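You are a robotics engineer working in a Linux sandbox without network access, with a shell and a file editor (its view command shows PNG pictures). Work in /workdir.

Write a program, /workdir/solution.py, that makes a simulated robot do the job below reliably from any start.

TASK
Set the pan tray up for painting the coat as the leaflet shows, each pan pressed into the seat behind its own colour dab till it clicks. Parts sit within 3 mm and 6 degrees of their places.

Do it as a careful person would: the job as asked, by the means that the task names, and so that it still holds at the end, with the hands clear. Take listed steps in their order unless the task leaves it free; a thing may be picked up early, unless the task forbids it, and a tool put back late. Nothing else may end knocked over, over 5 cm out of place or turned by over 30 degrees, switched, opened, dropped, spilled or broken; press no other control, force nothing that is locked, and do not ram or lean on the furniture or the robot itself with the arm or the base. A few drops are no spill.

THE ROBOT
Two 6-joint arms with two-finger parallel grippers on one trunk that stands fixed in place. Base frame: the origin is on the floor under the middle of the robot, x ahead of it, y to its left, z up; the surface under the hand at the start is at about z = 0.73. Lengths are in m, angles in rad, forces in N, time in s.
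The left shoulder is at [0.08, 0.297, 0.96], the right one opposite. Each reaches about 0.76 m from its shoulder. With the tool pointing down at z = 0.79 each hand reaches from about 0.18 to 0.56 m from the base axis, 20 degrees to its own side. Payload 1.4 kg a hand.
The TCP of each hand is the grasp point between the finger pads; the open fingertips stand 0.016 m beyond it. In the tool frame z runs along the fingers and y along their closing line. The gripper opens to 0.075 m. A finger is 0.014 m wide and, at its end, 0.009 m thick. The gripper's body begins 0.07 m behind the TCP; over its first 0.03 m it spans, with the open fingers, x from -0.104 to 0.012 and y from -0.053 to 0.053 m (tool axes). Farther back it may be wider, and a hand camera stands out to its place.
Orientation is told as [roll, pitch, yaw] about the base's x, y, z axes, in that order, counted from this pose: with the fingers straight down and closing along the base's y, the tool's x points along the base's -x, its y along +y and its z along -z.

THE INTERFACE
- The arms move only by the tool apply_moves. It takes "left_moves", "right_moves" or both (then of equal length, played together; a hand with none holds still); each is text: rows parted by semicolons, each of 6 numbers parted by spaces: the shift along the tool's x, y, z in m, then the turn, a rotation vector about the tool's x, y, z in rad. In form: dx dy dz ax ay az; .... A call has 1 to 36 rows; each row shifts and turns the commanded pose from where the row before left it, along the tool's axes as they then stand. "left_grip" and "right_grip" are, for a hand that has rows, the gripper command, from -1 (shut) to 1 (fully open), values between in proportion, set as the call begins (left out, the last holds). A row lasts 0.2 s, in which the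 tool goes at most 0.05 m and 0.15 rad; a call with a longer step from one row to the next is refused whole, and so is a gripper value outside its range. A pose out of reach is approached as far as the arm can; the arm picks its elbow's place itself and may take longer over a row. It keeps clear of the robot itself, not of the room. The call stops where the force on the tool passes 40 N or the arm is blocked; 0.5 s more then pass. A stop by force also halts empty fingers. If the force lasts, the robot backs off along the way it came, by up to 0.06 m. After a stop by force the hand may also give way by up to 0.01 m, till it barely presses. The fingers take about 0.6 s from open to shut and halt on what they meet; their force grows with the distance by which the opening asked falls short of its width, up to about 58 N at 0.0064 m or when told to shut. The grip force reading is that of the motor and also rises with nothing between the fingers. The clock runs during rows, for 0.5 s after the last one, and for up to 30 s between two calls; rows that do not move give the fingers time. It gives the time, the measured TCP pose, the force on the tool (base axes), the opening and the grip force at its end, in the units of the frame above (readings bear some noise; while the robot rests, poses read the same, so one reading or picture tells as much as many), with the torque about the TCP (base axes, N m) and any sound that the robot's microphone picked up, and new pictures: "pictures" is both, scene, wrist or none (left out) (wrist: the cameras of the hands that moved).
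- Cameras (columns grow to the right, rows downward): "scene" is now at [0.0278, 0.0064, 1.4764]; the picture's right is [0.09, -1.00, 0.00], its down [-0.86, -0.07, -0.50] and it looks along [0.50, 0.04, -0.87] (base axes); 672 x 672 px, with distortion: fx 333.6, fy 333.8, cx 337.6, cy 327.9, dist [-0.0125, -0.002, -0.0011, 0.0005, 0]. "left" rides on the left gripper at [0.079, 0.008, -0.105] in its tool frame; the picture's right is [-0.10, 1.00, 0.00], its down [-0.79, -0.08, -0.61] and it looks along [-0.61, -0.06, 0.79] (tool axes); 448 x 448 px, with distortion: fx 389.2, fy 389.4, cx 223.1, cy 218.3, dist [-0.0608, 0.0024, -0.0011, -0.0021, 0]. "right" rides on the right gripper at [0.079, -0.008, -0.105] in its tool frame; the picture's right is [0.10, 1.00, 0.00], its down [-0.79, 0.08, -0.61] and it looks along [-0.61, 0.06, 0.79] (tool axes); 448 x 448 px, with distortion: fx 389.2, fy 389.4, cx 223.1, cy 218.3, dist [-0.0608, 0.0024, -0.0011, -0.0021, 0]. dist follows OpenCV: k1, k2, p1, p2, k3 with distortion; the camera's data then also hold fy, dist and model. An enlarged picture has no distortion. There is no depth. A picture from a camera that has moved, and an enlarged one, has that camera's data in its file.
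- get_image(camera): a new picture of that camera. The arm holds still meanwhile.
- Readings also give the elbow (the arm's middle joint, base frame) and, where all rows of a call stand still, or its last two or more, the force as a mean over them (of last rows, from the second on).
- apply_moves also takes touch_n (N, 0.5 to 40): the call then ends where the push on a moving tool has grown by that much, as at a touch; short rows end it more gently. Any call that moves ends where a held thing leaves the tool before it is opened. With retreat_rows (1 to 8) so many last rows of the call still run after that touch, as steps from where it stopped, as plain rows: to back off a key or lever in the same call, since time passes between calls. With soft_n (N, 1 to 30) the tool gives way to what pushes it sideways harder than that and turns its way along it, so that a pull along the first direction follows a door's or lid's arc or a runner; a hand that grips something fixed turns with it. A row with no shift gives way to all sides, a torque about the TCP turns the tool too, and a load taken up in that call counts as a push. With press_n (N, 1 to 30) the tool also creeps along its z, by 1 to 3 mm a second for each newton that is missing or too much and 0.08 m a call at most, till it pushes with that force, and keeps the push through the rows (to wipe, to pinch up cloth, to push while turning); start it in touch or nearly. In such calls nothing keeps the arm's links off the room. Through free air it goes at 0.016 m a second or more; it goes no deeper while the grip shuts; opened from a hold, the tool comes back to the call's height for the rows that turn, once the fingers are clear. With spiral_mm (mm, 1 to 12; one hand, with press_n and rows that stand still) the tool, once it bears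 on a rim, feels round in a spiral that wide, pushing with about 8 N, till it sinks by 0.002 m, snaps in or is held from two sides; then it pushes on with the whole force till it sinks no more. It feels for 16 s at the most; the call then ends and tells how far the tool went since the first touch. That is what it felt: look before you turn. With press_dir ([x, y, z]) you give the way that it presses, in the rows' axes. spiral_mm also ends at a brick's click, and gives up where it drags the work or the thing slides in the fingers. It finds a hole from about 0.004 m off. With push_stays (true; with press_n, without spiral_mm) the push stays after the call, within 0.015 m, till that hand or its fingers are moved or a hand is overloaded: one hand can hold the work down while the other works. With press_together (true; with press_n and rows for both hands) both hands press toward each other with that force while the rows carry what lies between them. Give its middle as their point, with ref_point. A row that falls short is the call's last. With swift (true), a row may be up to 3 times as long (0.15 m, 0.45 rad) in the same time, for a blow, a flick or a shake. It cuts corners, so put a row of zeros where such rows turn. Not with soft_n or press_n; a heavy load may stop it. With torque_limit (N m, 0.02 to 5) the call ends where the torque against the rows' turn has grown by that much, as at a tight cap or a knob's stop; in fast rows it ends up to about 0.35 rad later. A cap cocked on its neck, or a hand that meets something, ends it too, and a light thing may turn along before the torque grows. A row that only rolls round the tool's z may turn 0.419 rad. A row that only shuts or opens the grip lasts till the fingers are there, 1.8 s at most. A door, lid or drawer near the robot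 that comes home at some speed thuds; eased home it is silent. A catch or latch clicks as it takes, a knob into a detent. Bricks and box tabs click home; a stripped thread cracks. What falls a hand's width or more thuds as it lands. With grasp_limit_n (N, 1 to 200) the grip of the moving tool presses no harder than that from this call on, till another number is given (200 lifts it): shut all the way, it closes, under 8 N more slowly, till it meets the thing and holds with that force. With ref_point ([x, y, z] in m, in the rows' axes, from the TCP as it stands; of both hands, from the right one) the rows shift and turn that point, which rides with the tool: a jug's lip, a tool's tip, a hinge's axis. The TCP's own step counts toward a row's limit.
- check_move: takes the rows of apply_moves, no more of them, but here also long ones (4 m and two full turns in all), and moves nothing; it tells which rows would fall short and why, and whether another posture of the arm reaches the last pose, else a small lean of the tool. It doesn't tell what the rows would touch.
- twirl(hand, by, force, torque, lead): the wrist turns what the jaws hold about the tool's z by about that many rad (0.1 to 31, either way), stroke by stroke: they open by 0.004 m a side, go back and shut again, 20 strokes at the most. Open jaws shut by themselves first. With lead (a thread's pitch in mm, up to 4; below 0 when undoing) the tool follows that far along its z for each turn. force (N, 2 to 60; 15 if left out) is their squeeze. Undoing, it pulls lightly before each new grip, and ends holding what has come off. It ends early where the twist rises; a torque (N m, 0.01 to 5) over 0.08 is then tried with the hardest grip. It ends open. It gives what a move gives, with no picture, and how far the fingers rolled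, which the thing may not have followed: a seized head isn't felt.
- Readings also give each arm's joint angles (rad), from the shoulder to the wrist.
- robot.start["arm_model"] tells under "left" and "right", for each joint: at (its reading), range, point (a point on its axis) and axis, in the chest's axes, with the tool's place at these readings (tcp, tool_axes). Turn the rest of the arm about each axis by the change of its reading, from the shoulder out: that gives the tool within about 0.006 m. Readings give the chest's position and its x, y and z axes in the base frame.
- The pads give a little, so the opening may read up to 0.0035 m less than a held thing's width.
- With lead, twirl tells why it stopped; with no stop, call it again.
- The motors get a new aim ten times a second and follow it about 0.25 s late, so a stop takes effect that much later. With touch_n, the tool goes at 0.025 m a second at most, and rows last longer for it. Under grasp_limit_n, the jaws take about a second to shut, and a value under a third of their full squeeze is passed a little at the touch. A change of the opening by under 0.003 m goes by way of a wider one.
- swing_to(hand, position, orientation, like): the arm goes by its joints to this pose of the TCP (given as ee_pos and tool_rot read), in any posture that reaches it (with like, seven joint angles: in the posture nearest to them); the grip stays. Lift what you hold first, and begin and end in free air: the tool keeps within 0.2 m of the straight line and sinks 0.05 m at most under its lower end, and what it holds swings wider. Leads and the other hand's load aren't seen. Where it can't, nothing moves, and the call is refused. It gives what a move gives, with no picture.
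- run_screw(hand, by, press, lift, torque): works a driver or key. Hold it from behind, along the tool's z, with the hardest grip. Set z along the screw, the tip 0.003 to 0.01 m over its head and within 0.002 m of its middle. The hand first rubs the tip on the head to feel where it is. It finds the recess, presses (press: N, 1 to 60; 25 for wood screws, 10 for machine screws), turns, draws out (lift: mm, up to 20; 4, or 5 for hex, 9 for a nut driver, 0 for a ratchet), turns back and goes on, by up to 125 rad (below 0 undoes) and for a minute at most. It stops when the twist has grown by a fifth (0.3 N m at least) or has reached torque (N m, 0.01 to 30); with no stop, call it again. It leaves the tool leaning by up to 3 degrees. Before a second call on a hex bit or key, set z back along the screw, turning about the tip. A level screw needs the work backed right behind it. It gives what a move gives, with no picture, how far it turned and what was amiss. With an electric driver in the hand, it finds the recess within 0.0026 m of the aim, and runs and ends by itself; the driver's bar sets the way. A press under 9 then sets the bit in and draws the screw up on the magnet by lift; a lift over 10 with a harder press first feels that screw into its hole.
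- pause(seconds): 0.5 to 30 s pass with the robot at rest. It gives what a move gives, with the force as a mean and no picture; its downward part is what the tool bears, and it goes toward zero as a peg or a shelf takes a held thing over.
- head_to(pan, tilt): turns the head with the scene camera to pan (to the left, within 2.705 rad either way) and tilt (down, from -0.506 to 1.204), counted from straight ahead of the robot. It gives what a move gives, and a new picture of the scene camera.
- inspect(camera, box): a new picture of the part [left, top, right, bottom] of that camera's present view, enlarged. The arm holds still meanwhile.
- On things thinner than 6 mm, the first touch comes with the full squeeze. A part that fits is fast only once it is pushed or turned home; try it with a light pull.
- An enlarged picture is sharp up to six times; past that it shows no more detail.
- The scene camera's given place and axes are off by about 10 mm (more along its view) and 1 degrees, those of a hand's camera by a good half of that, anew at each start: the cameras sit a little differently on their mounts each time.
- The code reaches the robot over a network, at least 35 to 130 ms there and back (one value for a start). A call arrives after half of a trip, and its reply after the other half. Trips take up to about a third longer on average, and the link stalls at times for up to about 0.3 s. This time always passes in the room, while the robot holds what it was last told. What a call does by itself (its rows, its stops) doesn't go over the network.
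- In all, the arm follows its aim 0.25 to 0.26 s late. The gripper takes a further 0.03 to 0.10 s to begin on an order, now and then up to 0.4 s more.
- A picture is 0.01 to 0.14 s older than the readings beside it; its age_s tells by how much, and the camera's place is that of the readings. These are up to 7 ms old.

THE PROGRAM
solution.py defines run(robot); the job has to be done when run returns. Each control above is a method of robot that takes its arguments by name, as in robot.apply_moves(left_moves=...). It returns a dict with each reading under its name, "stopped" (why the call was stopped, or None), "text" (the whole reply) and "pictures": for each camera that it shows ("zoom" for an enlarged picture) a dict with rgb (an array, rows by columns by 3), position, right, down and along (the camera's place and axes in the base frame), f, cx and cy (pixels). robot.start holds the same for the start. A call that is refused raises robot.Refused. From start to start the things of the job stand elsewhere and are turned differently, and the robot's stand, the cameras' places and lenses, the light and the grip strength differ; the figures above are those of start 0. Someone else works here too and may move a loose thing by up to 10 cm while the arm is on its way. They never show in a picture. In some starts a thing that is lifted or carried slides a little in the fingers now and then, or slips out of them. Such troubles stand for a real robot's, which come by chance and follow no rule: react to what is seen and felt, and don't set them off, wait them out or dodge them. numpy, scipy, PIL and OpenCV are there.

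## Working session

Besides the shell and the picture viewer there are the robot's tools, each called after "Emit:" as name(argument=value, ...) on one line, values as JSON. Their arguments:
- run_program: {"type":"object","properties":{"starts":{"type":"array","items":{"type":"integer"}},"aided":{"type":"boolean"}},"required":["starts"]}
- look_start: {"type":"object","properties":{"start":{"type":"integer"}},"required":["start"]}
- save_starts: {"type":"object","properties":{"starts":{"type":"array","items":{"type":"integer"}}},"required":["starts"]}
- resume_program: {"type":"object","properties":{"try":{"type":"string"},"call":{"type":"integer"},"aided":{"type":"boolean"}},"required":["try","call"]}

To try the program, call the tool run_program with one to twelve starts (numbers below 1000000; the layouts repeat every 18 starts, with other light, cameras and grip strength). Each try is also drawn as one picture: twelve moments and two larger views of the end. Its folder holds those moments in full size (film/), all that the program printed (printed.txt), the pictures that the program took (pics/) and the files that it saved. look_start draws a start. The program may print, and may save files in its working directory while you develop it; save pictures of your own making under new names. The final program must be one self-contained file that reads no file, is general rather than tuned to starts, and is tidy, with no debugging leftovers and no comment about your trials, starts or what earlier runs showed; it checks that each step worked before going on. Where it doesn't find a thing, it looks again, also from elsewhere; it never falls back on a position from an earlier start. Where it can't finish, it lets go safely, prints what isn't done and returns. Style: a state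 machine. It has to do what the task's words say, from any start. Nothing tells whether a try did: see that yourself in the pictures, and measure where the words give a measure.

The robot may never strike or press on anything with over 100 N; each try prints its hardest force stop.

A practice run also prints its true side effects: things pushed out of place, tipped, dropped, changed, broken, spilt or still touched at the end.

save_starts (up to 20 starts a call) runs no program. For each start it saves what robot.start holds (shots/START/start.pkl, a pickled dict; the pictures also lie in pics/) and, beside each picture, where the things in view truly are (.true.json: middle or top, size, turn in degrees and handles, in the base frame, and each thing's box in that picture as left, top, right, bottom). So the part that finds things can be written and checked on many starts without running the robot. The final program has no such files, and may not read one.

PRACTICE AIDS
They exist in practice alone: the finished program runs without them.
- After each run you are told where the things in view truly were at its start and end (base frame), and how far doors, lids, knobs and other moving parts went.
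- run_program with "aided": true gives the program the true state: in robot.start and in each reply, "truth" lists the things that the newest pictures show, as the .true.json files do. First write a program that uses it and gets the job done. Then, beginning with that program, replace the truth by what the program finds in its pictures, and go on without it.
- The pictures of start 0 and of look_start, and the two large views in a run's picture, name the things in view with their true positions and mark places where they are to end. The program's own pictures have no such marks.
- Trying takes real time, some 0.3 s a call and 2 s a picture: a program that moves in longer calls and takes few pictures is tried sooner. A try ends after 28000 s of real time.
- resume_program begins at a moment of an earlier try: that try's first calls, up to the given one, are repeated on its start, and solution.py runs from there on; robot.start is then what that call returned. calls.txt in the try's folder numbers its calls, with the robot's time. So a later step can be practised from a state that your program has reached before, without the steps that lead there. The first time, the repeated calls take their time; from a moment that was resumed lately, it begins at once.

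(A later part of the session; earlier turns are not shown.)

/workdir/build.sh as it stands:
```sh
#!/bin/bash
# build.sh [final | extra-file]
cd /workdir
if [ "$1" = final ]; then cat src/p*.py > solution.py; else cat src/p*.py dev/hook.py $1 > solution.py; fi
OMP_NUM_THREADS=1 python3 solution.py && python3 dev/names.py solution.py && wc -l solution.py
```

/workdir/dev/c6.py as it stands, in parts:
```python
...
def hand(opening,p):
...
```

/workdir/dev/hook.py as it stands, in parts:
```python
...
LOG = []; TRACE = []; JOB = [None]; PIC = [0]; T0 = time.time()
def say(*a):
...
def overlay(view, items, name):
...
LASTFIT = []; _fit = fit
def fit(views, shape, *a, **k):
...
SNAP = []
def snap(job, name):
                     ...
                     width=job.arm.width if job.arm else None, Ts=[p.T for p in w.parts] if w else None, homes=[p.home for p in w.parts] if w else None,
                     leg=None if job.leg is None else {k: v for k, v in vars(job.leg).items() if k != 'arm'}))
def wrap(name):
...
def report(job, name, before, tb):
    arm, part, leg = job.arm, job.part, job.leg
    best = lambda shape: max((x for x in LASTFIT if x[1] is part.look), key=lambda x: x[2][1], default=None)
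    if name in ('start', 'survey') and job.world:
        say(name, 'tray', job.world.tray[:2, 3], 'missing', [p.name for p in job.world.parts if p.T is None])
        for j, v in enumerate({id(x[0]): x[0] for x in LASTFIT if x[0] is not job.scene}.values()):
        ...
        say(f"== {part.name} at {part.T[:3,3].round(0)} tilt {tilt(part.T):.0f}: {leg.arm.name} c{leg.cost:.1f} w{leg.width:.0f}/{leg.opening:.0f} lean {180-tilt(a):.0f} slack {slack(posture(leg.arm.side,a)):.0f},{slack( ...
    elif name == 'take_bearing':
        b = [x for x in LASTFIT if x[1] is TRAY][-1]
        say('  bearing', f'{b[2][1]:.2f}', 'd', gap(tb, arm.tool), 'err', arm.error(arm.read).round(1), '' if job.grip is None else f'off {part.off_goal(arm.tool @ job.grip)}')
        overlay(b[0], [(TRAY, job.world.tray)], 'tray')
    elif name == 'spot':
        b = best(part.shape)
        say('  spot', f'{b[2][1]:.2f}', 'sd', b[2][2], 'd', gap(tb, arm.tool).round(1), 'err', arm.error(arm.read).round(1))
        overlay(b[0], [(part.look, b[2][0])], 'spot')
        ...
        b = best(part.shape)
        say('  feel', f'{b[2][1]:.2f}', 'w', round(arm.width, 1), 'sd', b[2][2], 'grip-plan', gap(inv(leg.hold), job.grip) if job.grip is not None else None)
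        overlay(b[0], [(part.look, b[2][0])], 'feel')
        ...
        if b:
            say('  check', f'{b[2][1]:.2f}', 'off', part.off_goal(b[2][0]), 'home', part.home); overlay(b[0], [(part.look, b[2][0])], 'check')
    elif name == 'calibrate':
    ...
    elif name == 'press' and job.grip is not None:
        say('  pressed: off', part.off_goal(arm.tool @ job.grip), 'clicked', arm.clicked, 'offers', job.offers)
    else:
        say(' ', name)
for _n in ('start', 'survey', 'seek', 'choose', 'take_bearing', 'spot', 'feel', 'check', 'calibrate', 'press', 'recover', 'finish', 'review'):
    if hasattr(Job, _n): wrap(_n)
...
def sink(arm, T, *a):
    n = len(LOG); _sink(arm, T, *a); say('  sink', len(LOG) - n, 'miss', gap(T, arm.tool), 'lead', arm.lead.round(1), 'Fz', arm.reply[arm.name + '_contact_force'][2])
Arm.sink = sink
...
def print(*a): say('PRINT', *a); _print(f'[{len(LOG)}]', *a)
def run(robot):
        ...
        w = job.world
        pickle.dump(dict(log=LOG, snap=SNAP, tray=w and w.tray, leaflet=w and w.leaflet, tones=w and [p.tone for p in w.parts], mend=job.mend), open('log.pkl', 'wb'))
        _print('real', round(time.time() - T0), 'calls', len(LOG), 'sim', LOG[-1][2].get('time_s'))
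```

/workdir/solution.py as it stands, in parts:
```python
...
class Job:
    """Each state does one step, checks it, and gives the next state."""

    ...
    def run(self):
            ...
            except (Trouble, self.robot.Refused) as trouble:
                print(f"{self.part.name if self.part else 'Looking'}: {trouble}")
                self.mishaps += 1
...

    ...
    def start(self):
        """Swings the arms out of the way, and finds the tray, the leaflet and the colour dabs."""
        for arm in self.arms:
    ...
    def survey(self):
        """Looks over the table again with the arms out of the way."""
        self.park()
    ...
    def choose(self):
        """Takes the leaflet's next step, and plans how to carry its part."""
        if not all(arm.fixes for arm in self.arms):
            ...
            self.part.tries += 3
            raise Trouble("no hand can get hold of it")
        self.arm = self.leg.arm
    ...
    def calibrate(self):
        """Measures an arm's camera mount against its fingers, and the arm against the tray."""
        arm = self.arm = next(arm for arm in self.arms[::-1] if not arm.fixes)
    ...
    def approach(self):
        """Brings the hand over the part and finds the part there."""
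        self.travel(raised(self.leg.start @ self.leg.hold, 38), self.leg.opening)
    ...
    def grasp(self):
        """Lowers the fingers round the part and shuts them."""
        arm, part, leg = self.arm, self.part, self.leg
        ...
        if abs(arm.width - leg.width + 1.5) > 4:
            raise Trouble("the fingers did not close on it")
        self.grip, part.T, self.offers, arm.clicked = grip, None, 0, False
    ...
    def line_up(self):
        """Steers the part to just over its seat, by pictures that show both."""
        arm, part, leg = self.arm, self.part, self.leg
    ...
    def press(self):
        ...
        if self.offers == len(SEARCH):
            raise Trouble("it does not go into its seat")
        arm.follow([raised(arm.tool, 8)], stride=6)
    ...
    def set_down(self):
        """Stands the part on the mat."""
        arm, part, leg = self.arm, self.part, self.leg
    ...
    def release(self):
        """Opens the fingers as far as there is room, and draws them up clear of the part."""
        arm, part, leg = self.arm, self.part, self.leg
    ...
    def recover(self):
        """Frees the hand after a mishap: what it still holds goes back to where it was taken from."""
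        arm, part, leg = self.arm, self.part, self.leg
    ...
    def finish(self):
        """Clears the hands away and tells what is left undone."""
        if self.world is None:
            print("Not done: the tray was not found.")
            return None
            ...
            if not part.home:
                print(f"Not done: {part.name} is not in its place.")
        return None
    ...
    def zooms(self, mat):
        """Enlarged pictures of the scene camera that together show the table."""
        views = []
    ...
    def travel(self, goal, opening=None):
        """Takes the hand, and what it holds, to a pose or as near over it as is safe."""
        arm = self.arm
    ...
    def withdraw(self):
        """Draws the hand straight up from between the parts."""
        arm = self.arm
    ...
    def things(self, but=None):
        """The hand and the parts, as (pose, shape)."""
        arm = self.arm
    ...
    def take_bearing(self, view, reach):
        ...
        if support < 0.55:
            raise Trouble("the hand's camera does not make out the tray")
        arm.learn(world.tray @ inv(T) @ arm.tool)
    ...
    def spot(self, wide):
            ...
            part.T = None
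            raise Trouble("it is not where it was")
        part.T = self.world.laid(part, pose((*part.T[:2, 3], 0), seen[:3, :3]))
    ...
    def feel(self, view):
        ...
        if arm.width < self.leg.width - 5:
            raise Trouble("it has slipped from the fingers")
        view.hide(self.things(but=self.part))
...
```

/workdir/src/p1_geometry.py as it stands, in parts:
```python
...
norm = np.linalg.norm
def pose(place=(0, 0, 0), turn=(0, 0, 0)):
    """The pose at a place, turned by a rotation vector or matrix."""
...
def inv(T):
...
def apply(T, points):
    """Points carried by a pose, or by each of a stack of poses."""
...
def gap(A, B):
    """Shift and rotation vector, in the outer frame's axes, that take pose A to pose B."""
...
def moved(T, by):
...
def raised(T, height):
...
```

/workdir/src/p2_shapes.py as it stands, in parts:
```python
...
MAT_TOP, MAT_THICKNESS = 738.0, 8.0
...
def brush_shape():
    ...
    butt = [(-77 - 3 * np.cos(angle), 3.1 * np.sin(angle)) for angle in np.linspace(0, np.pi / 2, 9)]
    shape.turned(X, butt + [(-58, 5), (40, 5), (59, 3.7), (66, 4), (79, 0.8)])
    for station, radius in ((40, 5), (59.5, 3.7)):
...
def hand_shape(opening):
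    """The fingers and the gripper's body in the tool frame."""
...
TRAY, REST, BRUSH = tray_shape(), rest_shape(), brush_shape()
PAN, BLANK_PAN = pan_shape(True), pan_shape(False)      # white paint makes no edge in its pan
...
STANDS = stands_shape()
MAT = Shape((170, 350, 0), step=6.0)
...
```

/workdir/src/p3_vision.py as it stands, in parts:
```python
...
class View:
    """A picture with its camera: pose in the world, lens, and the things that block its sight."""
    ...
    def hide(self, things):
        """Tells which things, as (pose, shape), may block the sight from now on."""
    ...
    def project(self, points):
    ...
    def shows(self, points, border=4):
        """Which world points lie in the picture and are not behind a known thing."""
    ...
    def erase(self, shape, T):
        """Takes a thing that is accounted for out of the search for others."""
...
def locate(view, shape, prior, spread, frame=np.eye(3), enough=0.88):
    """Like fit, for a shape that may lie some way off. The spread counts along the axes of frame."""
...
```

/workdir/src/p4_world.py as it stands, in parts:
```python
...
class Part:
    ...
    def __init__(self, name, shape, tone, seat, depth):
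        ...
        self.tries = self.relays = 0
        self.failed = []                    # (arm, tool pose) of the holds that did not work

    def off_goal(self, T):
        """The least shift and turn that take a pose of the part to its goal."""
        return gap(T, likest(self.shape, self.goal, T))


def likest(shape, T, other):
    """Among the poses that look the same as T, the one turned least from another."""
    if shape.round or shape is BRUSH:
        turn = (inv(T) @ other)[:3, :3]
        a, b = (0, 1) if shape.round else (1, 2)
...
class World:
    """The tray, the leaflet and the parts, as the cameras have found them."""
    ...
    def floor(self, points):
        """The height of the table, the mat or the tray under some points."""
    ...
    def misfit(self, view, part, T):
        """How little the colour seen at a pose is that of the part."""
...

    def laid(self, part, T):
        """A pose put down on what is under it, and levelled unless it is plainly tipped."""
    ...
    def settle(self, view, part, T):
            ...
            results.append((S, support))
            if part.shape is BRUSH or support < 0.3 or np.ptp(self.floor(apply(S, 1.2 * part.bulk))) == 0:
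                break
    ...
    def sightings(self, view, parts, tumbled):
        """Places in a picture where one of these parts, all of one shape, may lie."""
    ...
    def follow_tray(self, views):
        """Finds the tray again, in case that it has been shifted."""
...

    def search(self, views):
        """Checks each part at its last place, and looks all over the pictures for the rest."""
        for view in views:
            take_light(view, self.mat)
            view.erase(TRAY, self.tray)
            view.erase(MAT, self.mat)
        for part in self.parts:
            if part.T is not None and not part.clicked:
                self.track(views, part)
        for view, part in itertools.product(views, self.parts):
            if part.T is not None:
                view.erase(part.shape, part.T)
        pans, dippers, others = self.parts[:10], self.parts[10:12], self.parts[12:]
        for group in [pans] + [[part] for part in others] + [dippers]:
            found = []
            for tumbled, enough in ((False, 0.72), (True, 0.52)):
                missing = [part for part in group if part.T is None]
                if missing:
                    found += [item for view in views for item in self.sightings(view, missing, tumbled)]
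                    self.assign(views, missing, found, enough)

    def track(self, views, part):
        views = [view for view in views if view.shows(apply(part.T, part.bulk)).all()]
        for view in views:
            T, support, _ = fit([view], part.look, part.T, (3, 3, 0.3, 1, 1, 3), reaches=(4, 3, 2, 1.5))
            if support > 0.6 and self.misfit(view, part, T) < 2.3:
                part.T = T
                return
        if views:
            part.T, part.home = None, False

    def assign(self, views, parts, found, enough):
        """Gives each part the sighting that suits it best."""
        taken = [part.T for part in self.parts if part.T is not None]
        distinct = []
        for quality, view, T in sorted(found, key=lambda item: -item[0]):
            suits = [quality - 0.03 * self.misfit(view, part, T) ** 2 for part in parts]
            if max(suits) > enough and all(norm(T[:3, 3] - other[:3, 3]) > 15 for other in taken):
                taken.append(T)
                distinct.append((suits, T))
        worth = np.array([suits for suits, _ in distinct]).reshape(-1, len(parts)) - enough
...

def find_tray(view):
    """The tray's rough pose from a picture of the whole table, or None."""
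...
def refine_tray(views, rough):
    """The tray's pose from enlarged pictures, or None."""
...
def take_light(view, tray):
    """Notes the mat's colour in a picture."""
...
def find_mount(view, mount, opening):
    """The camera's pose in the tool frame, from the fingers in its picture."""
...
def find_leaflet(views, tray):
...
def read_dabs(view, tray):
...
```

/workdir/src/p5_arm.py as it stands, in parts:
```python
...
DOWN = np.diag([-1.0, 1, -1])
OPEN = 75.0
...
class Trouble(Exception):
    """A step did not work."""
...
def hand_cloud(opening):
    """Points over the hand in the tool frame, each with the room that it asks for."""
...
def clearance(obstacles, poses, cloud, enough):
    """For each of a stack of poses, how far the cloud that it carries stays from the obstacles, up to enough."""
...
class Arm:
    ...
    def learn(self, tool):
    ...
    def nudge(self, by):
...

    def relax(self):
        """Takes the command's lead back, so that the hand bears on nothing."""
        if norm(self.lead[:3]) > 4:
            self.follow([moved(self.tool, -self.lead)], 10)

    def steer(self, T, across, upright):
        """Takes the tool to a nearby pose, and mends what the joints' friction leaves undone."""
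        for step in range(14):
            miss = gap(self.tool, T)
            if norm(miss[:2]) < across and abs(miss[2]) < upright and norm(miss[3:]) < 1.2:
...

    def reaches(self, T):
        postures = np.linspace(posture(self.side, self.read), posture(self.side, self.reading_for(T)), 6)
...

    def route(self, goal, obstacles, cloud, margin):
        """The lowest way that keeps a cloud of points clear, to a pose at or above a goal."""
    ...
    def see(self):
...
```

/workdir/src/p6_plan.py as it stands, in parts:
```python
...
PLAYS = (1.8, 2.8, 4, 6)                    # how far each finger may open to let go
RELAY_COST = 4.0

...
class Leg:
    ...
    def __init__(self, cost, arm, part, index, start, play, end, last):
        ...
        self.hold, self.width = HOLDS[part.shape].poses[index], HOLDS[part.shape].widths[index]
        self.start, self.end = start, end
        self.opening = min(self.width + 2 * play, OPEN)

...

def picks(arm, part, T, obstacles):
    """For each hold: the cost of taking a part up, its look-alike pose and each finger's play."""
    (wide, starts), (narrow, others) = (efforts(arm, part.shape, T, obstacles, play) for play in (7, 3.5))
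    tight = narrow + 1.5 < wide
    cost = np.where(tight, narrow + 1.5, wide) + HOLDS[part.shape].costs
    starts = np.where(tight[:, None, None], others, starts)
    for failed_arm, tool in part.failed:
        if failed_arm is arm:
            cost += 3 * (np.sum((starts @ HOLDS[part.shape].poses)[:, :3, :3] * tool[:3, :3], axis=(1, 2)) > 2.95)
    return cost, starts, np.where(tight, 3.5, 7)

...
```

```bash
cd /workdir; python3 - <<'E'
def sub(p,old,new,cnt=1):
    s=open(p).read(); assert s.count(old)>=1,(p,old); open(p,'w').write(s.replace(old,new))
def between(p,a,b,new):
    s=open(p).read(); i=s.index(a); j=s.index(b,i) if b else len(s); open(p,'w').write(s[:i]+new+s[j:])
P2,P4,P5,P6='src/p2_shapes.py','src/p4_world.py','src/p5_arm.py','src/p6_plan.py'
sub(P2,"[(-58, 5), (40, 5), (59, 3.7)","[(-58, 4.93), (40, 4.93), (59, 3.7)")
sub(P4,'''        self.failed = []                    # (arm, tool pose) of the holds that did not work
''','''        self.failed = []                    # (arm, tool pose) of the holds that did not work
        self.sought = []                    # the places where a hand's camera did not find it
        self.post = None                    # (arm, tool pose) from which it was seen in its seat
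''')
sub(P4,'''        return gap(T, likest(self.shape, self.goal, T))
''','''        return gap(T, likest(self.shape, self.goal, T))

    def sits(self, T):
        """Whether a pose of the part is that in its seat, as near as a camera tells."""
        off = self.off_goal(T)
        return norm(off[:2]) < 1.8 and abs(off[2]) < 2.8 and norm(off[3:]) < 3.8
''')
sub(P4,'''    def laid(self, part, T):''','''    def uneven(self, part, T):
        """Whether a part at this pose lies on or near a step, where it may be tipped."""
        return np.ptp(self.floor(apply(T, 1.2 * part.bulk))) > 0

    def on_tray(self, T):
        return (abs((inv(self.tray) @ T)[:2, 3]) < TRAY.half[:2] + 10).all()

    def laid(self, part, T):''')
sub(P4,"support < 0.3 or np.ptp(self.floor(apply(S, 1.2 * part.bulk))) == 0:","support < 0.3 or not self.uneven(part, S):")
between(P4,"    def search(self, views):","def find_tray",'''    def search(self, views):
        """Looks all over the pictures for the parts whose place is not known."""
        known = [(part.shape, part.T) for part in self.parts if part.T is not None]
        for view, thing in itertools.product(views, [(TRAY, self.tray), (MAT, self.mat)] + known):
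            view.erase(*thing)
        pans, dippers, others = self.parts[:10], self.parts[10:12], self.parts[12:]
        for group in [pans] + [[part] for part in others] + [dippers]:
            found = []
            for tumbled, enough in ((False, 0.72), (True, 0.52)):
                missing = [part for part in group if part.T is None]
                if missing and (not tumbled or any(part.tries for part in missing)):
                    found += [item for view in views for item in self.sightings(view, missing, tumbled)]
                if missing:
                    self.assign(views, missing, found, enough)

    def track(self, views, part):
        """Checks that a part is still at its last place. One that was in its seat is only doubted."""
        views = [view for view in views if view.shows(apply(part.T, part.bulk)).all()]
        for view in views:
            view.hide([(other.T, other.shape) for other in self.parts if other is not part and other.T is not None])
            look = part.look.sunk(part.depth) if part.home else part.look
            T, support, _ = locate(view, look, part.T, (4, 4, 0.3, 1, 1, 3), enough=0.7)
            there = support > 0.55 and self.misfit(view, part, T) < 2.3
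            view.hide([])
            if there and part.home:
                part.home = norm(part.off_goal(T)[:2]) < 2.5
            elif there:
                part.T = T
            if there:
                return
        if views:
            part.T, part.home = part.T if part.post else None, False

    def assign(self, views, parts, found, enough):
        """Gives each part the sighting that suits it best."""
        taken = [part.T for part in self.parts if part.T is not None]
        distinct = []
        for quality, view, T in sorted(found, key=lambda item: -item[0]):
            suits = [quality - 0.03 * self.misfit(view, part, T) ** 2
                     - 0.1 * sum(norm(T[:2, 3] - place) < 15 for place in part.sought) for part in parts]
            if max(suits) > enough and all(norm(T[:3, 3] - other[:3, 3]) > 15 for other in taken):
                taken.append(T)
                distinct.append((suits, T))
        worth = np.array([suits for suits, _ in distinct]).reshape(-1, len(parts)) - enough
        for row, column in zip(*linear_sum_assignment(np.maximum(worth, 0), maximize=True)):
            if worth[row, column] > 0:
                parts[column].T = distinct[row][1]
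                for view in views:
                    view.erase(parts[column].shape, parts[column].T)


''')
sub(P5,'''    def relax(self):
        """Takes the command's lead back, so that the hand bears on nothing."""
        if norm(self.lead[:3]) > 4:
            self.follow([moved(self.tool, -self.lead)], 10)
''','''    def relax(self):
        """Takes most of the command's lead back, so that the hand bears on little."""
        if norm(self.lead[:3]) > 5:
            self.nudge(-0.7 * self.lead)

    def lift(self, height):
        """Draws the hand straight up."""
        self.follow([moved(self.tool, np.r_[Z * height - self.lead[:3], -self.lead[3:]])], 8)
''')
between(P5,"    def reaches(self, T):","    def route(","")
between(P6,"def picks(","    for failed_arm",'''def picks(arm, part, T, obstacles):
    """For each hold: the cost of taking a part up, its look-alike pose and each finger's play."""
    costs, starts = (np.array(column) for column in zip(*(efforts(arm, part.shape, T, obstacles, play) for play in PICK_PLAYS)))
    costs += 14 / np.array(PICK_PLAYS)[:, None] - 2
    choice = costs.argmin(0), np.arange(costs.shape[1])
    cost, starts = costs[choice] + HOLDS[part.shape].costs, starts[choice]
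''')
sub(P6,"return cost, starts, np.where(tight, 3.5, 7)","return cost, starts, np.array(PICK_PLAYS)[choice[0]]")
sub(P6,"RELAY_COST = 4.0","PICK_PLAYS = (7, 3.5, 2.2)                  # and to get round a part\nRELAY_COST = 4.0")
E
cat > src/p7_job.py <<'E'


# ----------------------------------------------------------------------------- the state machine

HEAD_AIMS = [(0.0, 1.05), (-0.15, 0.95), (0.15, 1.15)]
LOOKOUTS = [(-250, -1), (230, 1), (-20, 1), (-480, -1)]     # along the mat, and which arm looks from there
TRIES = 10                                  # mishaps with one part before it is given up
# Where a part is offered to its seat, one after the other: along the tool's x and y.
OFFERS = [(0, 0), (0, 0), (-1.5, 0), (1.5, 0), (0, 1.5), (0, -1.5), (-3, 0), (3, 0)]
ARM_ERROR = (10, 10, 6, 1.7, 1.7, 1.7)      # how far a hand may be from where it is thought to be


class Job:
    """Each state does one step, checks it, and gives the next state."""

    def __init__(self, robot):
        self.robot = robot
        self.arms = [Arm(robot, "left"), Arm(robot, "right")]
        self.world = self.part = self.leg = self.arm = self.scene = None
        self.mend = pose()                  # takes the scene camera's told pose to its true one
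        self.grip = None                    # the pose of the held part in the tool frame
        self.offers = 0                     # how often the held part has missed its seat
        self.mishaps = 0                    # since the last part went home
        self.surveyed = False               # whether the table was looked over since a part was last moved

    def run(self):
        state = self.start
        while state:
            try:
                state = state()
            except (Trouble, self.robot.Refused) as trouble:
                print(f"{self.part.name if self.part else 'Looking'}: {trouble}")
                self.mishaps += 1
                state = self.recover if self.world and self.mishaps < 3 * TRIES else self.finish

    # States.

    def start(self):
        """Swings the arms out of the way, and finds the tray, the leaflet and the colour dabs."""
        for arm in self.arms:
            arm.follow([arm.rest])
        for pan, down in HEAD_AIMS:
            self.scene = View(self.robot.head_to(pan=pan, tilt=down)["pictures"]["scene"])
            rough = find_tray(self.scene)
            if rough is None:
                continue
            views = self.zooms(rough)
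            seen = refine_tray(views, rough)
            if seen is None:
                continue
            tray = pose((*seen[:2, 3], MAT_TOP), Z * gap(pose(), seen)[5])
            self.mend = tray @ inv(seen)
            for view in views + [self.scene]:
                view.camera = self.mend @ view.told
                take_light(view, tray)
            self.world = World(tray, find_leaflet(views, tray), read_dabs(views[0], tray))
            self.world.search(views)
            return self.choose
        return self.finish

    def survey(self):
        """Looks over the table again with the arms out of the way."""
        world = self.world
        self.park()
        views = self.zooms(world.mat)
        world.follow_tray(views)
        for part in world.parts:
            if part.T is not None and not part.clicked:
                world.track(views, part)
        world.search(views)
        self.surveyed = True
        return self.choose

    def seek(self):
        """Looks for a missing part with the hands' cameras."""
        world = self.world
        for along, side in LOOKOUTS:
            self.arm = next(arm for arm in self.arms if arm.side == side)
            self.park(but=self.arm)
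            x, y, _ = world.mat[:3, 3]
            self.travel(pose((max(x - 170, 280), y + along, MAT_TOP + 170), DOWN), OPEN)
            view = self.arm.see()
            self.take_bearing(view)
            take_light(view, world.mat)
            view.hide(self.things()[:1])
            world.search([view])
            if self.part.T is not None:
                break
        return self.choose

    def choose(self):
        """Takes the leaflet's next step, and plans how to carry its part."""
        self.part = self.leg = None
        if not all(arm.fixes for arm in self.arms):
            return self.calibrate
        part = self.part = next((part for part in self.world.parts if not part.home and part.tries < TRIES), None)
        if part is None:
            return self.finish if self.surveyed else self.survey
        if part.T is None:
            part.tries += 1
            return self.seek if self.surveyed and part.tries % 2 else self.survey
        if part.post:
            return self.revisit
        self.leg = plan_leg(self.world, self.arms, part)
        if self.leg is None:
            part.tries += 2
            raise Trouble("no hand can get hold of it")
        self.arm = self.leg.arm
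        self.park(but=self.arm)
        return self.approach

    def calibrate(self):
        """Measures an arm's camera mount against its fingers, and the arm against the tray."""
        arm = self.arm = next(arm for arm in self.arms[::-1] if not arm.fixes)
        self.park(but=arm)
        x, y, _ = self.world.tray[:3, 3]
        for ahead, aside in ((0, 20), (-25, 50), (-10, -20)):
            self.travel(pose((min(x - 50, 440) + ahead, y + aside * arm.side, MAT_TOP + 90), DOWN), OPEN)
            view = arm.see()
            arm.mount = find_mount(view, arm.mount, arm.width)
            view.camera = arm.tool @ arm.mount
            if any(self.take_bearing(view, doubt=doubt) for doubt in (1, 1.6, 2.2)):
                return self.choose
        raise Trouble(f"the {arm.name} hand's camera does not make out the tray")

    def approach(self):
        """Brings the hand over the part and finds the part there."""
        self.travel(raised(self.leg.start @ self.leg.hold, 38), self.leg.opening)
        self.spot(reach=1)
        return self.grasp

    def grasp(self):
        """Lowers the fingers round the part and shuts them."""
        arm, part, leg = self.arm, self.part, self.leg
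        aim = likest(part.shape, part.T, leg.start) @ leg.hold
        tips = apply(aim, np.array([(7, 0, 16), (-7, 0, 16)]))[:, 2].min()
        arm.steer(raised(aim, apply(part.T, part.bulk)[:, 2].max() + 6 - tips), 2, 4)
        self.spot(reach=0.3)
        leg.start = likest(part.shape, part.T, leg.start)
        arm.steer(leg.start @ leg.hold, min(1.5, leg.play / 3), 0.9)
        planned = inv(leg.hold)
        grip = moved(planned, gap(planned, inv(arm.tool) @ leg.start) * (1, 0, 1, 0, 1, 0))
        arm.grip(0)
        self.surveyed = False
        if abs(arm.width - leg.width + 1.5) > 4:
            raise Trouble("the fingers did not close on it")
        self.grip, part.T, self.offers, arm.clicked = grip, None, 0, False
        return self.carry

    def carry(self):
        arm, leg = self.arm, self.leg
        arm.lift(18)
        self.feel(arm.see())
        self.travel(leg.end @ inv(self.grip))
        return self.line_up if leg.last else self.set_down

    def line_up(self):
        """Steers the part to just over its seat, by pictures that show both."""
        arm, part, leg = self.arm, self.part, self.leg
        for _ in range(5):
            view = arm.see()
            self.feel(view)
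            if not self.take_bearing(view) and not self.take_bearing(view, doubt=1.6):
                raise Trouble("the hand's camera does not make out the tray")
            over = raised(leg.end, part.depth + 5)
            miss = gap(arm.tool @ self.grip, over)
            if norm(miss[:2]) < 2.5 and abs(miss[2]) < 4.5 and norm(miss[3:]) < 2.5:
                break
            arm.steer(over @ inv(self.grip), 1.2, 3)
        return self.press

    def press(self):
        """Lowers the part into its seat. A pan is pressed till it clicks; the others only drop in."""
        arm, part, leg = self.arm, self.part, self.leg
        aim = leg.end @ inv(self.grip)
        aside = aim[:3, :2] @ OFFERS[self.offers] * (1, 1, 0)
        arm.sink(pose(aside) @ aim, 20 if part.shape is PAN else 14, 12)
        sunk = False
        if not arm.clicked:
            view = arm.see()
            self.feel(view)
            sunk = self.take_bearing(view) and -part.off_goal(arm.tool @ self.grip)[2] < part.depth / 2
        if sunk and part.shape is PAN:
            arm.sink(arm.tool, 32, 20)
        arm.relax()
        if arm.clicked or sunk and part.shape is not PAN:
            return self.release
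        self.offers += 1
        if self.offers == len(OFFERS):
            raise Trouble("it does not go into its seat")
        arm.lift(6)
        return self.line_up

    def set_down(self):
        """Stands the part on the mat."""
        arm, part, leg = self.arm, self.part, self.leg
        self.feel(arm.see())
        arm.steer(raised(leg.end, 10) @ inv(self.grip), 3, 3)
        arm.sink(leg.end @ inv(self.grip), 12, 10)
        arm.relax()
        part.relays += 1
        return self.release

    def release(self):
        """Opens the fingers as far as there is room, and draws them up clear of the part."""
        arm, part, leg = self.arm, self.part, self.leg
        obstacles = self.world.obstacles()
        tool = leg.end @ inv(self.grip)
        room = [clearance(obstacles, raised(tool, 2)[None], hand_cloud(leg.width + 2 * play), 2)[0] for play in PLAYS]
        part.T, part.clicked, self.grip = leg.end, arm.clicked and leg.last, None
        arm.grip(leg.width + 2 * max(play for play, left in zip(PLAYS, room) if left >= min(room[0], 1.5)))
        self.withdraw()
        return self.check if leg.last else self.survey

    def revisit(self):
        """Goes back for a close look at a part that may have left its seat."""
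        self.arm, tool = self.part.post
        self.park(but=self.arm)
        self.travel(tool, OPEN)
        return self.check

    def check(self):
        """Sees whether the part sits in its seat."""
        arm, part = self.arm, self.part
        view = arm.see()
        known = self.take_bearing(view)
        T, support = self.find(view, 2)
        part.home = part.clicked or known and support > 0.55 and part.sits(T)
        if part.home:
            part.T, part.post, self.mishaps = part.goal, (arm, arm.tool), 0
        else:
            print(f"{part.name}: it does not sit in its seat")
            part.T, part.post = T if support > 0.55 else None, None
            part.tries += 1
        return self.choose

    def recover(self):
        """Frees the hand after a mishap: what it still holds goes back to where it was taken from."""
        arm, part, leg = self.arm, self.part, self.leg
        if part:
            part.tries += 1
        if leg and (part.T is not None or self.grip is not None):
            part.failed.append((arm, leg.start @ leg.hold))
        if self.grip is not None and arm.width > leg.width - 5:
            if arm.clicked:
                return self.release
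            arm.lift(18)
            leg.end, leg.last = leg.start, False
            self.travel(leg.end @ inv(self.grip))
            return self.set_down
        self.grip = None
        if arm:
            self.let_go()
        return self.survey

    def finish(self):
        """Clears the hands away and tells what is left undone."""
        if self.world is None:
            print("Not done: the tray was not found.")
            return None
        try:
            if self.arm:
                self.let_go()
            self.park()
        except (Trouble, self.robot.Refused) as trouble:
            print(f"Not done: the arms are not parked; {trouble}")
        for part in self.world.parts:
            if not part.home:
                print(f"Not done: {part.name} is not in its place.")
        return None

    # Helpers.

    def zooms(self, mat):
        """Enlarged pictures of the scene camera that together show the table."""
        views = []
        for spot in ((0, 160, 0), (30, -290, 0)):
            middle = self.scene.project(apply(mat, np.array([spot])))[0].clip(135, self.scene.size - 135)
            box = [int(edge) for edge in np.r_[middle - 135, middle + 135]]
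            view = View(self.robot.inspect(camera="scene", box=box)["pictures"]["zoom"])
            view.camera = self.mend @ view.told
            take_light(view, mat)
            views.append(view)
        return views

    def park(self, but=None):
        for arm in self.arms:
            if arm is not but and norm(arm.tool[:3, 3] - arm.rest[:3, 3]) > 40:
                arm.follow(arm.route(arm.rest, self.world.obstacles(), hand_cloud(arm.width), 18))

    def travel(self, goal, opening=None):
        """Takes the hand, and what it holds, to a pose or as near over it as is safe."""
        arm = self.arm
        if self.grip is None:
            cloud, margin = np.r_[hand_cloud(arm.width), hand_cloud(opening)], 18
        else:
            cloud, margin = np.r_[hand_cloud(arm.width), np.insert(apply(self.grip, self.part.bulk), 3, 0, axis=1)], 12
        arm.follow(arm.route(goal, self.world.obstacles(), cloud, margin), opening=opening)

    def withdraw(self):
        """Draws the hand straight up from between the parts."""
        arm = self.arm
        clear = arm.tool[2, 3] + 26
        for _ in range(3):
            if arm.tool[2, 3] < clear:
                arm.lift(clear + 5 - arm.tool[2, 3])

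    def let_go(self):
        """Opens shut fingers, after lowering what they hold till it stands, and draws a low hand up."""
        arm = self.arm
        if self.grip is not None:
            arm.sink(arm.tool, 12, 10)
        arm.relax()
        if arm.opening == 0 and arm.width > 3:
            arm.grip(arm.width + 7)
        if arm.tool[2, 3] < MAT_TOP + 70:
            self.withdraw()

    def things(self, but=None):
        """The hand and the parts, as (pose, shape)."""
        arm = self.arm
        found = [(arm.tool, hand_shape(arm.width))]
        found += [(part.T, part.shape) for part in self.world.parts if part.T is not None and part is not but]
        if self.grip is not None and self.part is not but:
            found.append((arm.tool @ self.grip, self.part.shape))
        return found

    def take_bearing(self, view, shape=TRAY, doubt=1):
        """Learns where the hand truly is from the tray, or the brush stands, if the picture shows them well."""
        arm = self.arm
        known, least = (self.world.tray, 0.72) if shape is TRAY else (self.world.mat, 0.6)
        view.hide(self.things())
        T, support, _ = locate(view, shape, known, doubt * np.array(ARM_ERROR))
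        if support > least:
            arm.learn(known @ inv(T) @ arm.tool)
            view.camera = arm.tool @ arm.mount
        return support > least

    def find(self, view, reach):
        """The part's pose and its support, in a picture whose camera's place is well known."""
        part = self.part
        view.hide(self.things(but=part))
        seated = norm(part.off_goal(part.T)[:3]) < 12
        if part.shape is BRUSH:
            T = likest(BRUSH, pose((*part.T[:2, 3], part.goal[2, 3]), part.T[:3, :3]), part.T) if seated else part.T
            return locate(view, BRUSH, T, (reach, reach, 0.1, 0.1, 0.1, 2))[:2]
        return locate(view, part.look.sunk(part.depth) if seated else part.look, part.T, (reach, reach, 4, 5, 5, 5))[:2]

    def spot(self, reach):
        """Finds the part under the hand. With no better landmark near, it tells where the hand truly is."""
        arm, part, world = self.arm, self.part, self.world
        view, place = arm.see(), part.T[:2, 3]
        on_stands = part.shape is BRUSH and part.T[2, 3] > MAT_TOP + 10
        if self.take_bearing(view) if world.on_tray(part.T) else on_stands and self.take_bearing(view, STANDS):
            part.T, support = self.find(view, 5 * reach)
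        else:
            view.hide(self.things(but=part))
            lean = 7 if world.uneven(part, part.T) else 1.5
            seen, support, _ = locate(view, part.look, part.T, reach * np.array((10, 10, 6, lean, lean, 6)))
            if norm(seen[:2, 3] - place) > 12 and not part.tries:
                raise Trouble("it seems to have been moved")
            if support > 0.45:
                part.T = world.laid(part, pose((*place, 0), seen[:3, :3]))
                arm.learn(part.T @ inv(seen) @ arm.tool)
        if support <= 0.45:
            part.T = None
            part.sought.append(place)
            raise Trouble("it is not where it was")

    def feel(self, view):
        """Measures how the held part sits in the fingers, and so follows it if it slides."""
        arm, part = self.arm, self.part
        if arm.width < self.leg.width - 5:
            raise Trouble("it has slipped from the fingers")
        view.hide(self.things(but=part))
        held = arm.tool @ self.grip
        spread = (1.5, 1.5, 0.1, 0.3, 0.3, 1.5) if part.shape is BRUSH else (0.7, 0.7, 0.7, 1, 1, 1)
        seen, support, _ = fit([view], part.look, held, spread)
        if support < 0.7:
            slid, better, _ = locate(view, part.look, held, (3, 0.5, 3, 0.7, 5, 0.7), arm.tool[:3, :3])
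            seen = slid if better > support + 0.18 else seen
        self.grip = inv(arm.tool) @ seen


def run(robot):
    Job(robot).run()
E
python3 - <<'E'
p='/workdir/src/p6_plan.py';s=open(p).read()
s=s.replace("        self.start, self.end = start, end\n","        self.start, self.end, self.play = start, end, play\n");open(p,'w').write(s)
p='/workdir/dev/hook.py';s=open(p).read()
s=s.replace("max((x for x in LASTFIT if x[1] is part.look)","max((x for x in LASTFIT if (x[1].half == part.shape.half).all())")
a=s.index("    elif name == 'take_bearing':");b=s.index("    elif name == 'spot':")
s=s[:a]+'''    elif name == 'take_bearing':
        b = max((x for x in LASTFIT if x[1] in (TRAY, STANDS)), key=lambda x: x[2][1])
        say('  bearing' + (' stands' if b[1] is STANDS else ''), f'{b[2][1]:.2f}', 'd', gap(tb, arm.tool).round(1), '' if job.grip is None else f'off {-part.off_goal(arm.tool @ job.grip).round(1)}')
        overlay(b[0], [(b[1], job.world.tray if b[1] is TRAY else job.world.mat)], 'tray')
'''+s[b:]
s=s.replace("'sd', b[2][2], 'd', gap(tb, arm.tool).round(1)","'d', gap(tb, arm.tool).round(1)").replace("'sd', b[2][2], 'grip-plan', gap(inv(leg.hold), job.grip) if","'grip-plan', gap(inv(leg.hold), job.grip).round(1) if")
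s=s.replace("'off', part.off_goal(b[2][0]), 'home'","'off', -part.off_goal(b[2][0]).round(1), 'home'").replace("say('  pressed: off', part.off_goal(arm.tool @ job.grip),","say('  pressed:',")
s=s.replace("'miss', gap(T, arm.tool),","'miss', gap(T, arm.tool)[:3].round(1),").replace("arm.lead.round(1), 'Fz'","arm.lead[:3].round(1), 'Fz'")
s=s.replace("'finish', 'review')","'finish', 'revisit')")
s=s.replace("'missing', [p.name for p in job.world.parts if p.T is None])","'missing', [p.name for p in job.world.parts if p.T is None], 'doubted', [p.name for p in job.world.parts if p.post and not p.home])")
s=s.replace("leg=None if job.leg is None","tray=w and w.tray, leg=None if job.leg is None")
s=s.replace("pickle.dump(dict(log=LOG, snap=SNAP, tray=w and w.tray,","pickle.dump(dict(log=LOG, snap=SNAP, tray=w and w.mat,")
open(p,'w').write(s)
E
./build.sh; cd dev; export OMP_NUM_THREADS=1; python3 t1.py 0 1 2 3 4 5 6 7 8 > /tmp/o1 & python3 t1.py 9 10 11 12 13 14 15 16 17 > /tmp/o2; wait; cat /tmp/o1 /tmp/o2
```

```text
1694 solution.py
0 t 3.1 31.2 tray [  6.   2. -14.   0.  -0.   1.] leaf [221.   3.  -8.] [ 0. 26.  8.]
    pan 3 of the front row [ 0.3 -1.2 -0.  -0.  -0.  -5.4] tilt 0 true 0 max 2.4
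1 t 3.0 28.8 tray [-2. 20.  1.  1. -0.  0.] leaf [221.  -7.  -8.] [ 0. 25. -3.] max 1.4
2 t 2.3 28.8 tray [16.  5.  1.  0. -1.  0.] leaf [211. -16.  -8.] [ 0. 26.  1.] max 1.3
3 t 2.0 23.7 tray [-12.  -8. -11.  -0.  -0.   1.] leaf [212. -45.  -8.] [ 0. 26.  0.] max 1.8
4 t 2.2 24.3 tray [ 6.  3. 19. -0. -1. -0.] leaf [223. -55.  -8.] [-0. 26. -5.]
    back dipper [-5.9  5.   7.9 -0.  -0.1  0. ] tilt 0 true 0 max 11.1
5 t 1.8 25.2 tray [ 14. -23.   3.  -1.  -1.  -1.] leaf [223. -37.  -8.] [ 1. 31.  5.]
    front dipper [ -0.5  -1.4   0.   -1.6 -20.8   0. ] tilt 21 true 27 max 1.5
6 t 2.1 26.8 tray [-6.  0. 12.  0. -1.  1.] leaf [212.  29.  -8.] [-0. 25. -9.]
    pan 3 of the back row [-0.2 -0.8  0.  -0.  -0.   5.7] tilt 0 true 0 max 1.3
7 t 2.2 25.3 tray [-12.   0.  -5.   0.   0.  -0.] leaf [210. -46.  -8.] [ 0. 26.  8.]
    brush rest [ 1.5 -3.3 -4.   2.3  0.3 -3.1] tilt 2 true 11 max 5.4
8 t 2.2 25.7 tray [-2.  3. -3. -0. -0. -0.] leaf [222.  48.  -8.] [ 0. 26. 10.] max 1.7
9 t 2.9 28.8 tray [-5. 25. 11.  1. -0. -0.] leaf [212.  81.  -8.] [ 0. 26. -4.]
    front dipper [-0.2 -0.5  0.1 21.8 -0.7 -0. ] tilt 22 true 27 max 1.2
10 t 2.6 30.4 tray [-8.  2.  1.  1.  0. -0.] leaf [223. -54.  -8.] [-0. 26. -1.]
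    mixing dish [-2.9  2.5  2.9  0.   0.1 -0. ] tilt 0 true 12 max 4.8
11 t 2.5 26.9 tray [-8.  3. -5.  0. -1. -0.] leaf [216.  -2.  -8.] [ 0. 26. -1.]
    back dipper [  2.7  -1.3   1.1   0.7 -16.4   0. ] tilt 16 true 16
    front dipper [-2.6 -0.5 -2.5  0.  -0.1 -0. ] tilt 0 true 17 max 3.7
12 t 2.0 23.0 tray [-10.  -3.  -1.  -0.   1.  -0.] leaf [221.  68.  -8.] [ -0.  26. -10.]
    mixing dish [-4.1 -2.7  0.3 11.5  1.7 -0. ] tilt 12 true 13 max 4.9
13 t 2.3 23.6 tray [-18.  12.   7.   0.   0.  -0.] leaf [229. -16.  -8.] [ 0. 26. 10.]
    front dipper [ -0.7  -1.1   0.2  -1.4 -15.3   0. ] tilt 15 true 20
    brush rest [25.7 80.7  9.  -0.1  0.1 80.6] tilt 0 true 11 max 85.2
14 t 2.0 26.8 tray [-26.  56.  13.   0.   2.  -1.] leaf [197.  -5.  -8.] [-0. 26. -5.] max 1.5
15 t 2.1 21.4 tray [-7. 11. 11.  0. -0.  0.] leaf [213.  31.  -8.] [ 0. 25. -4.]
    MISSING back dipper
    MISSING front dipper
    MISSING brush rest max 1.8
16 t 2.1 25.2 tray [-10.  -7.  -3.   0.  -0.  -0.] leaf [215. -80.  -8.] [ 0. 26.  6.] max 1.9
17 t 2.2 27.3 tray [ 2.  7. -1.  0. -0.  0.] leaf [226.  45.  -8.] [ -0.  26. -12.] max 1.7
```

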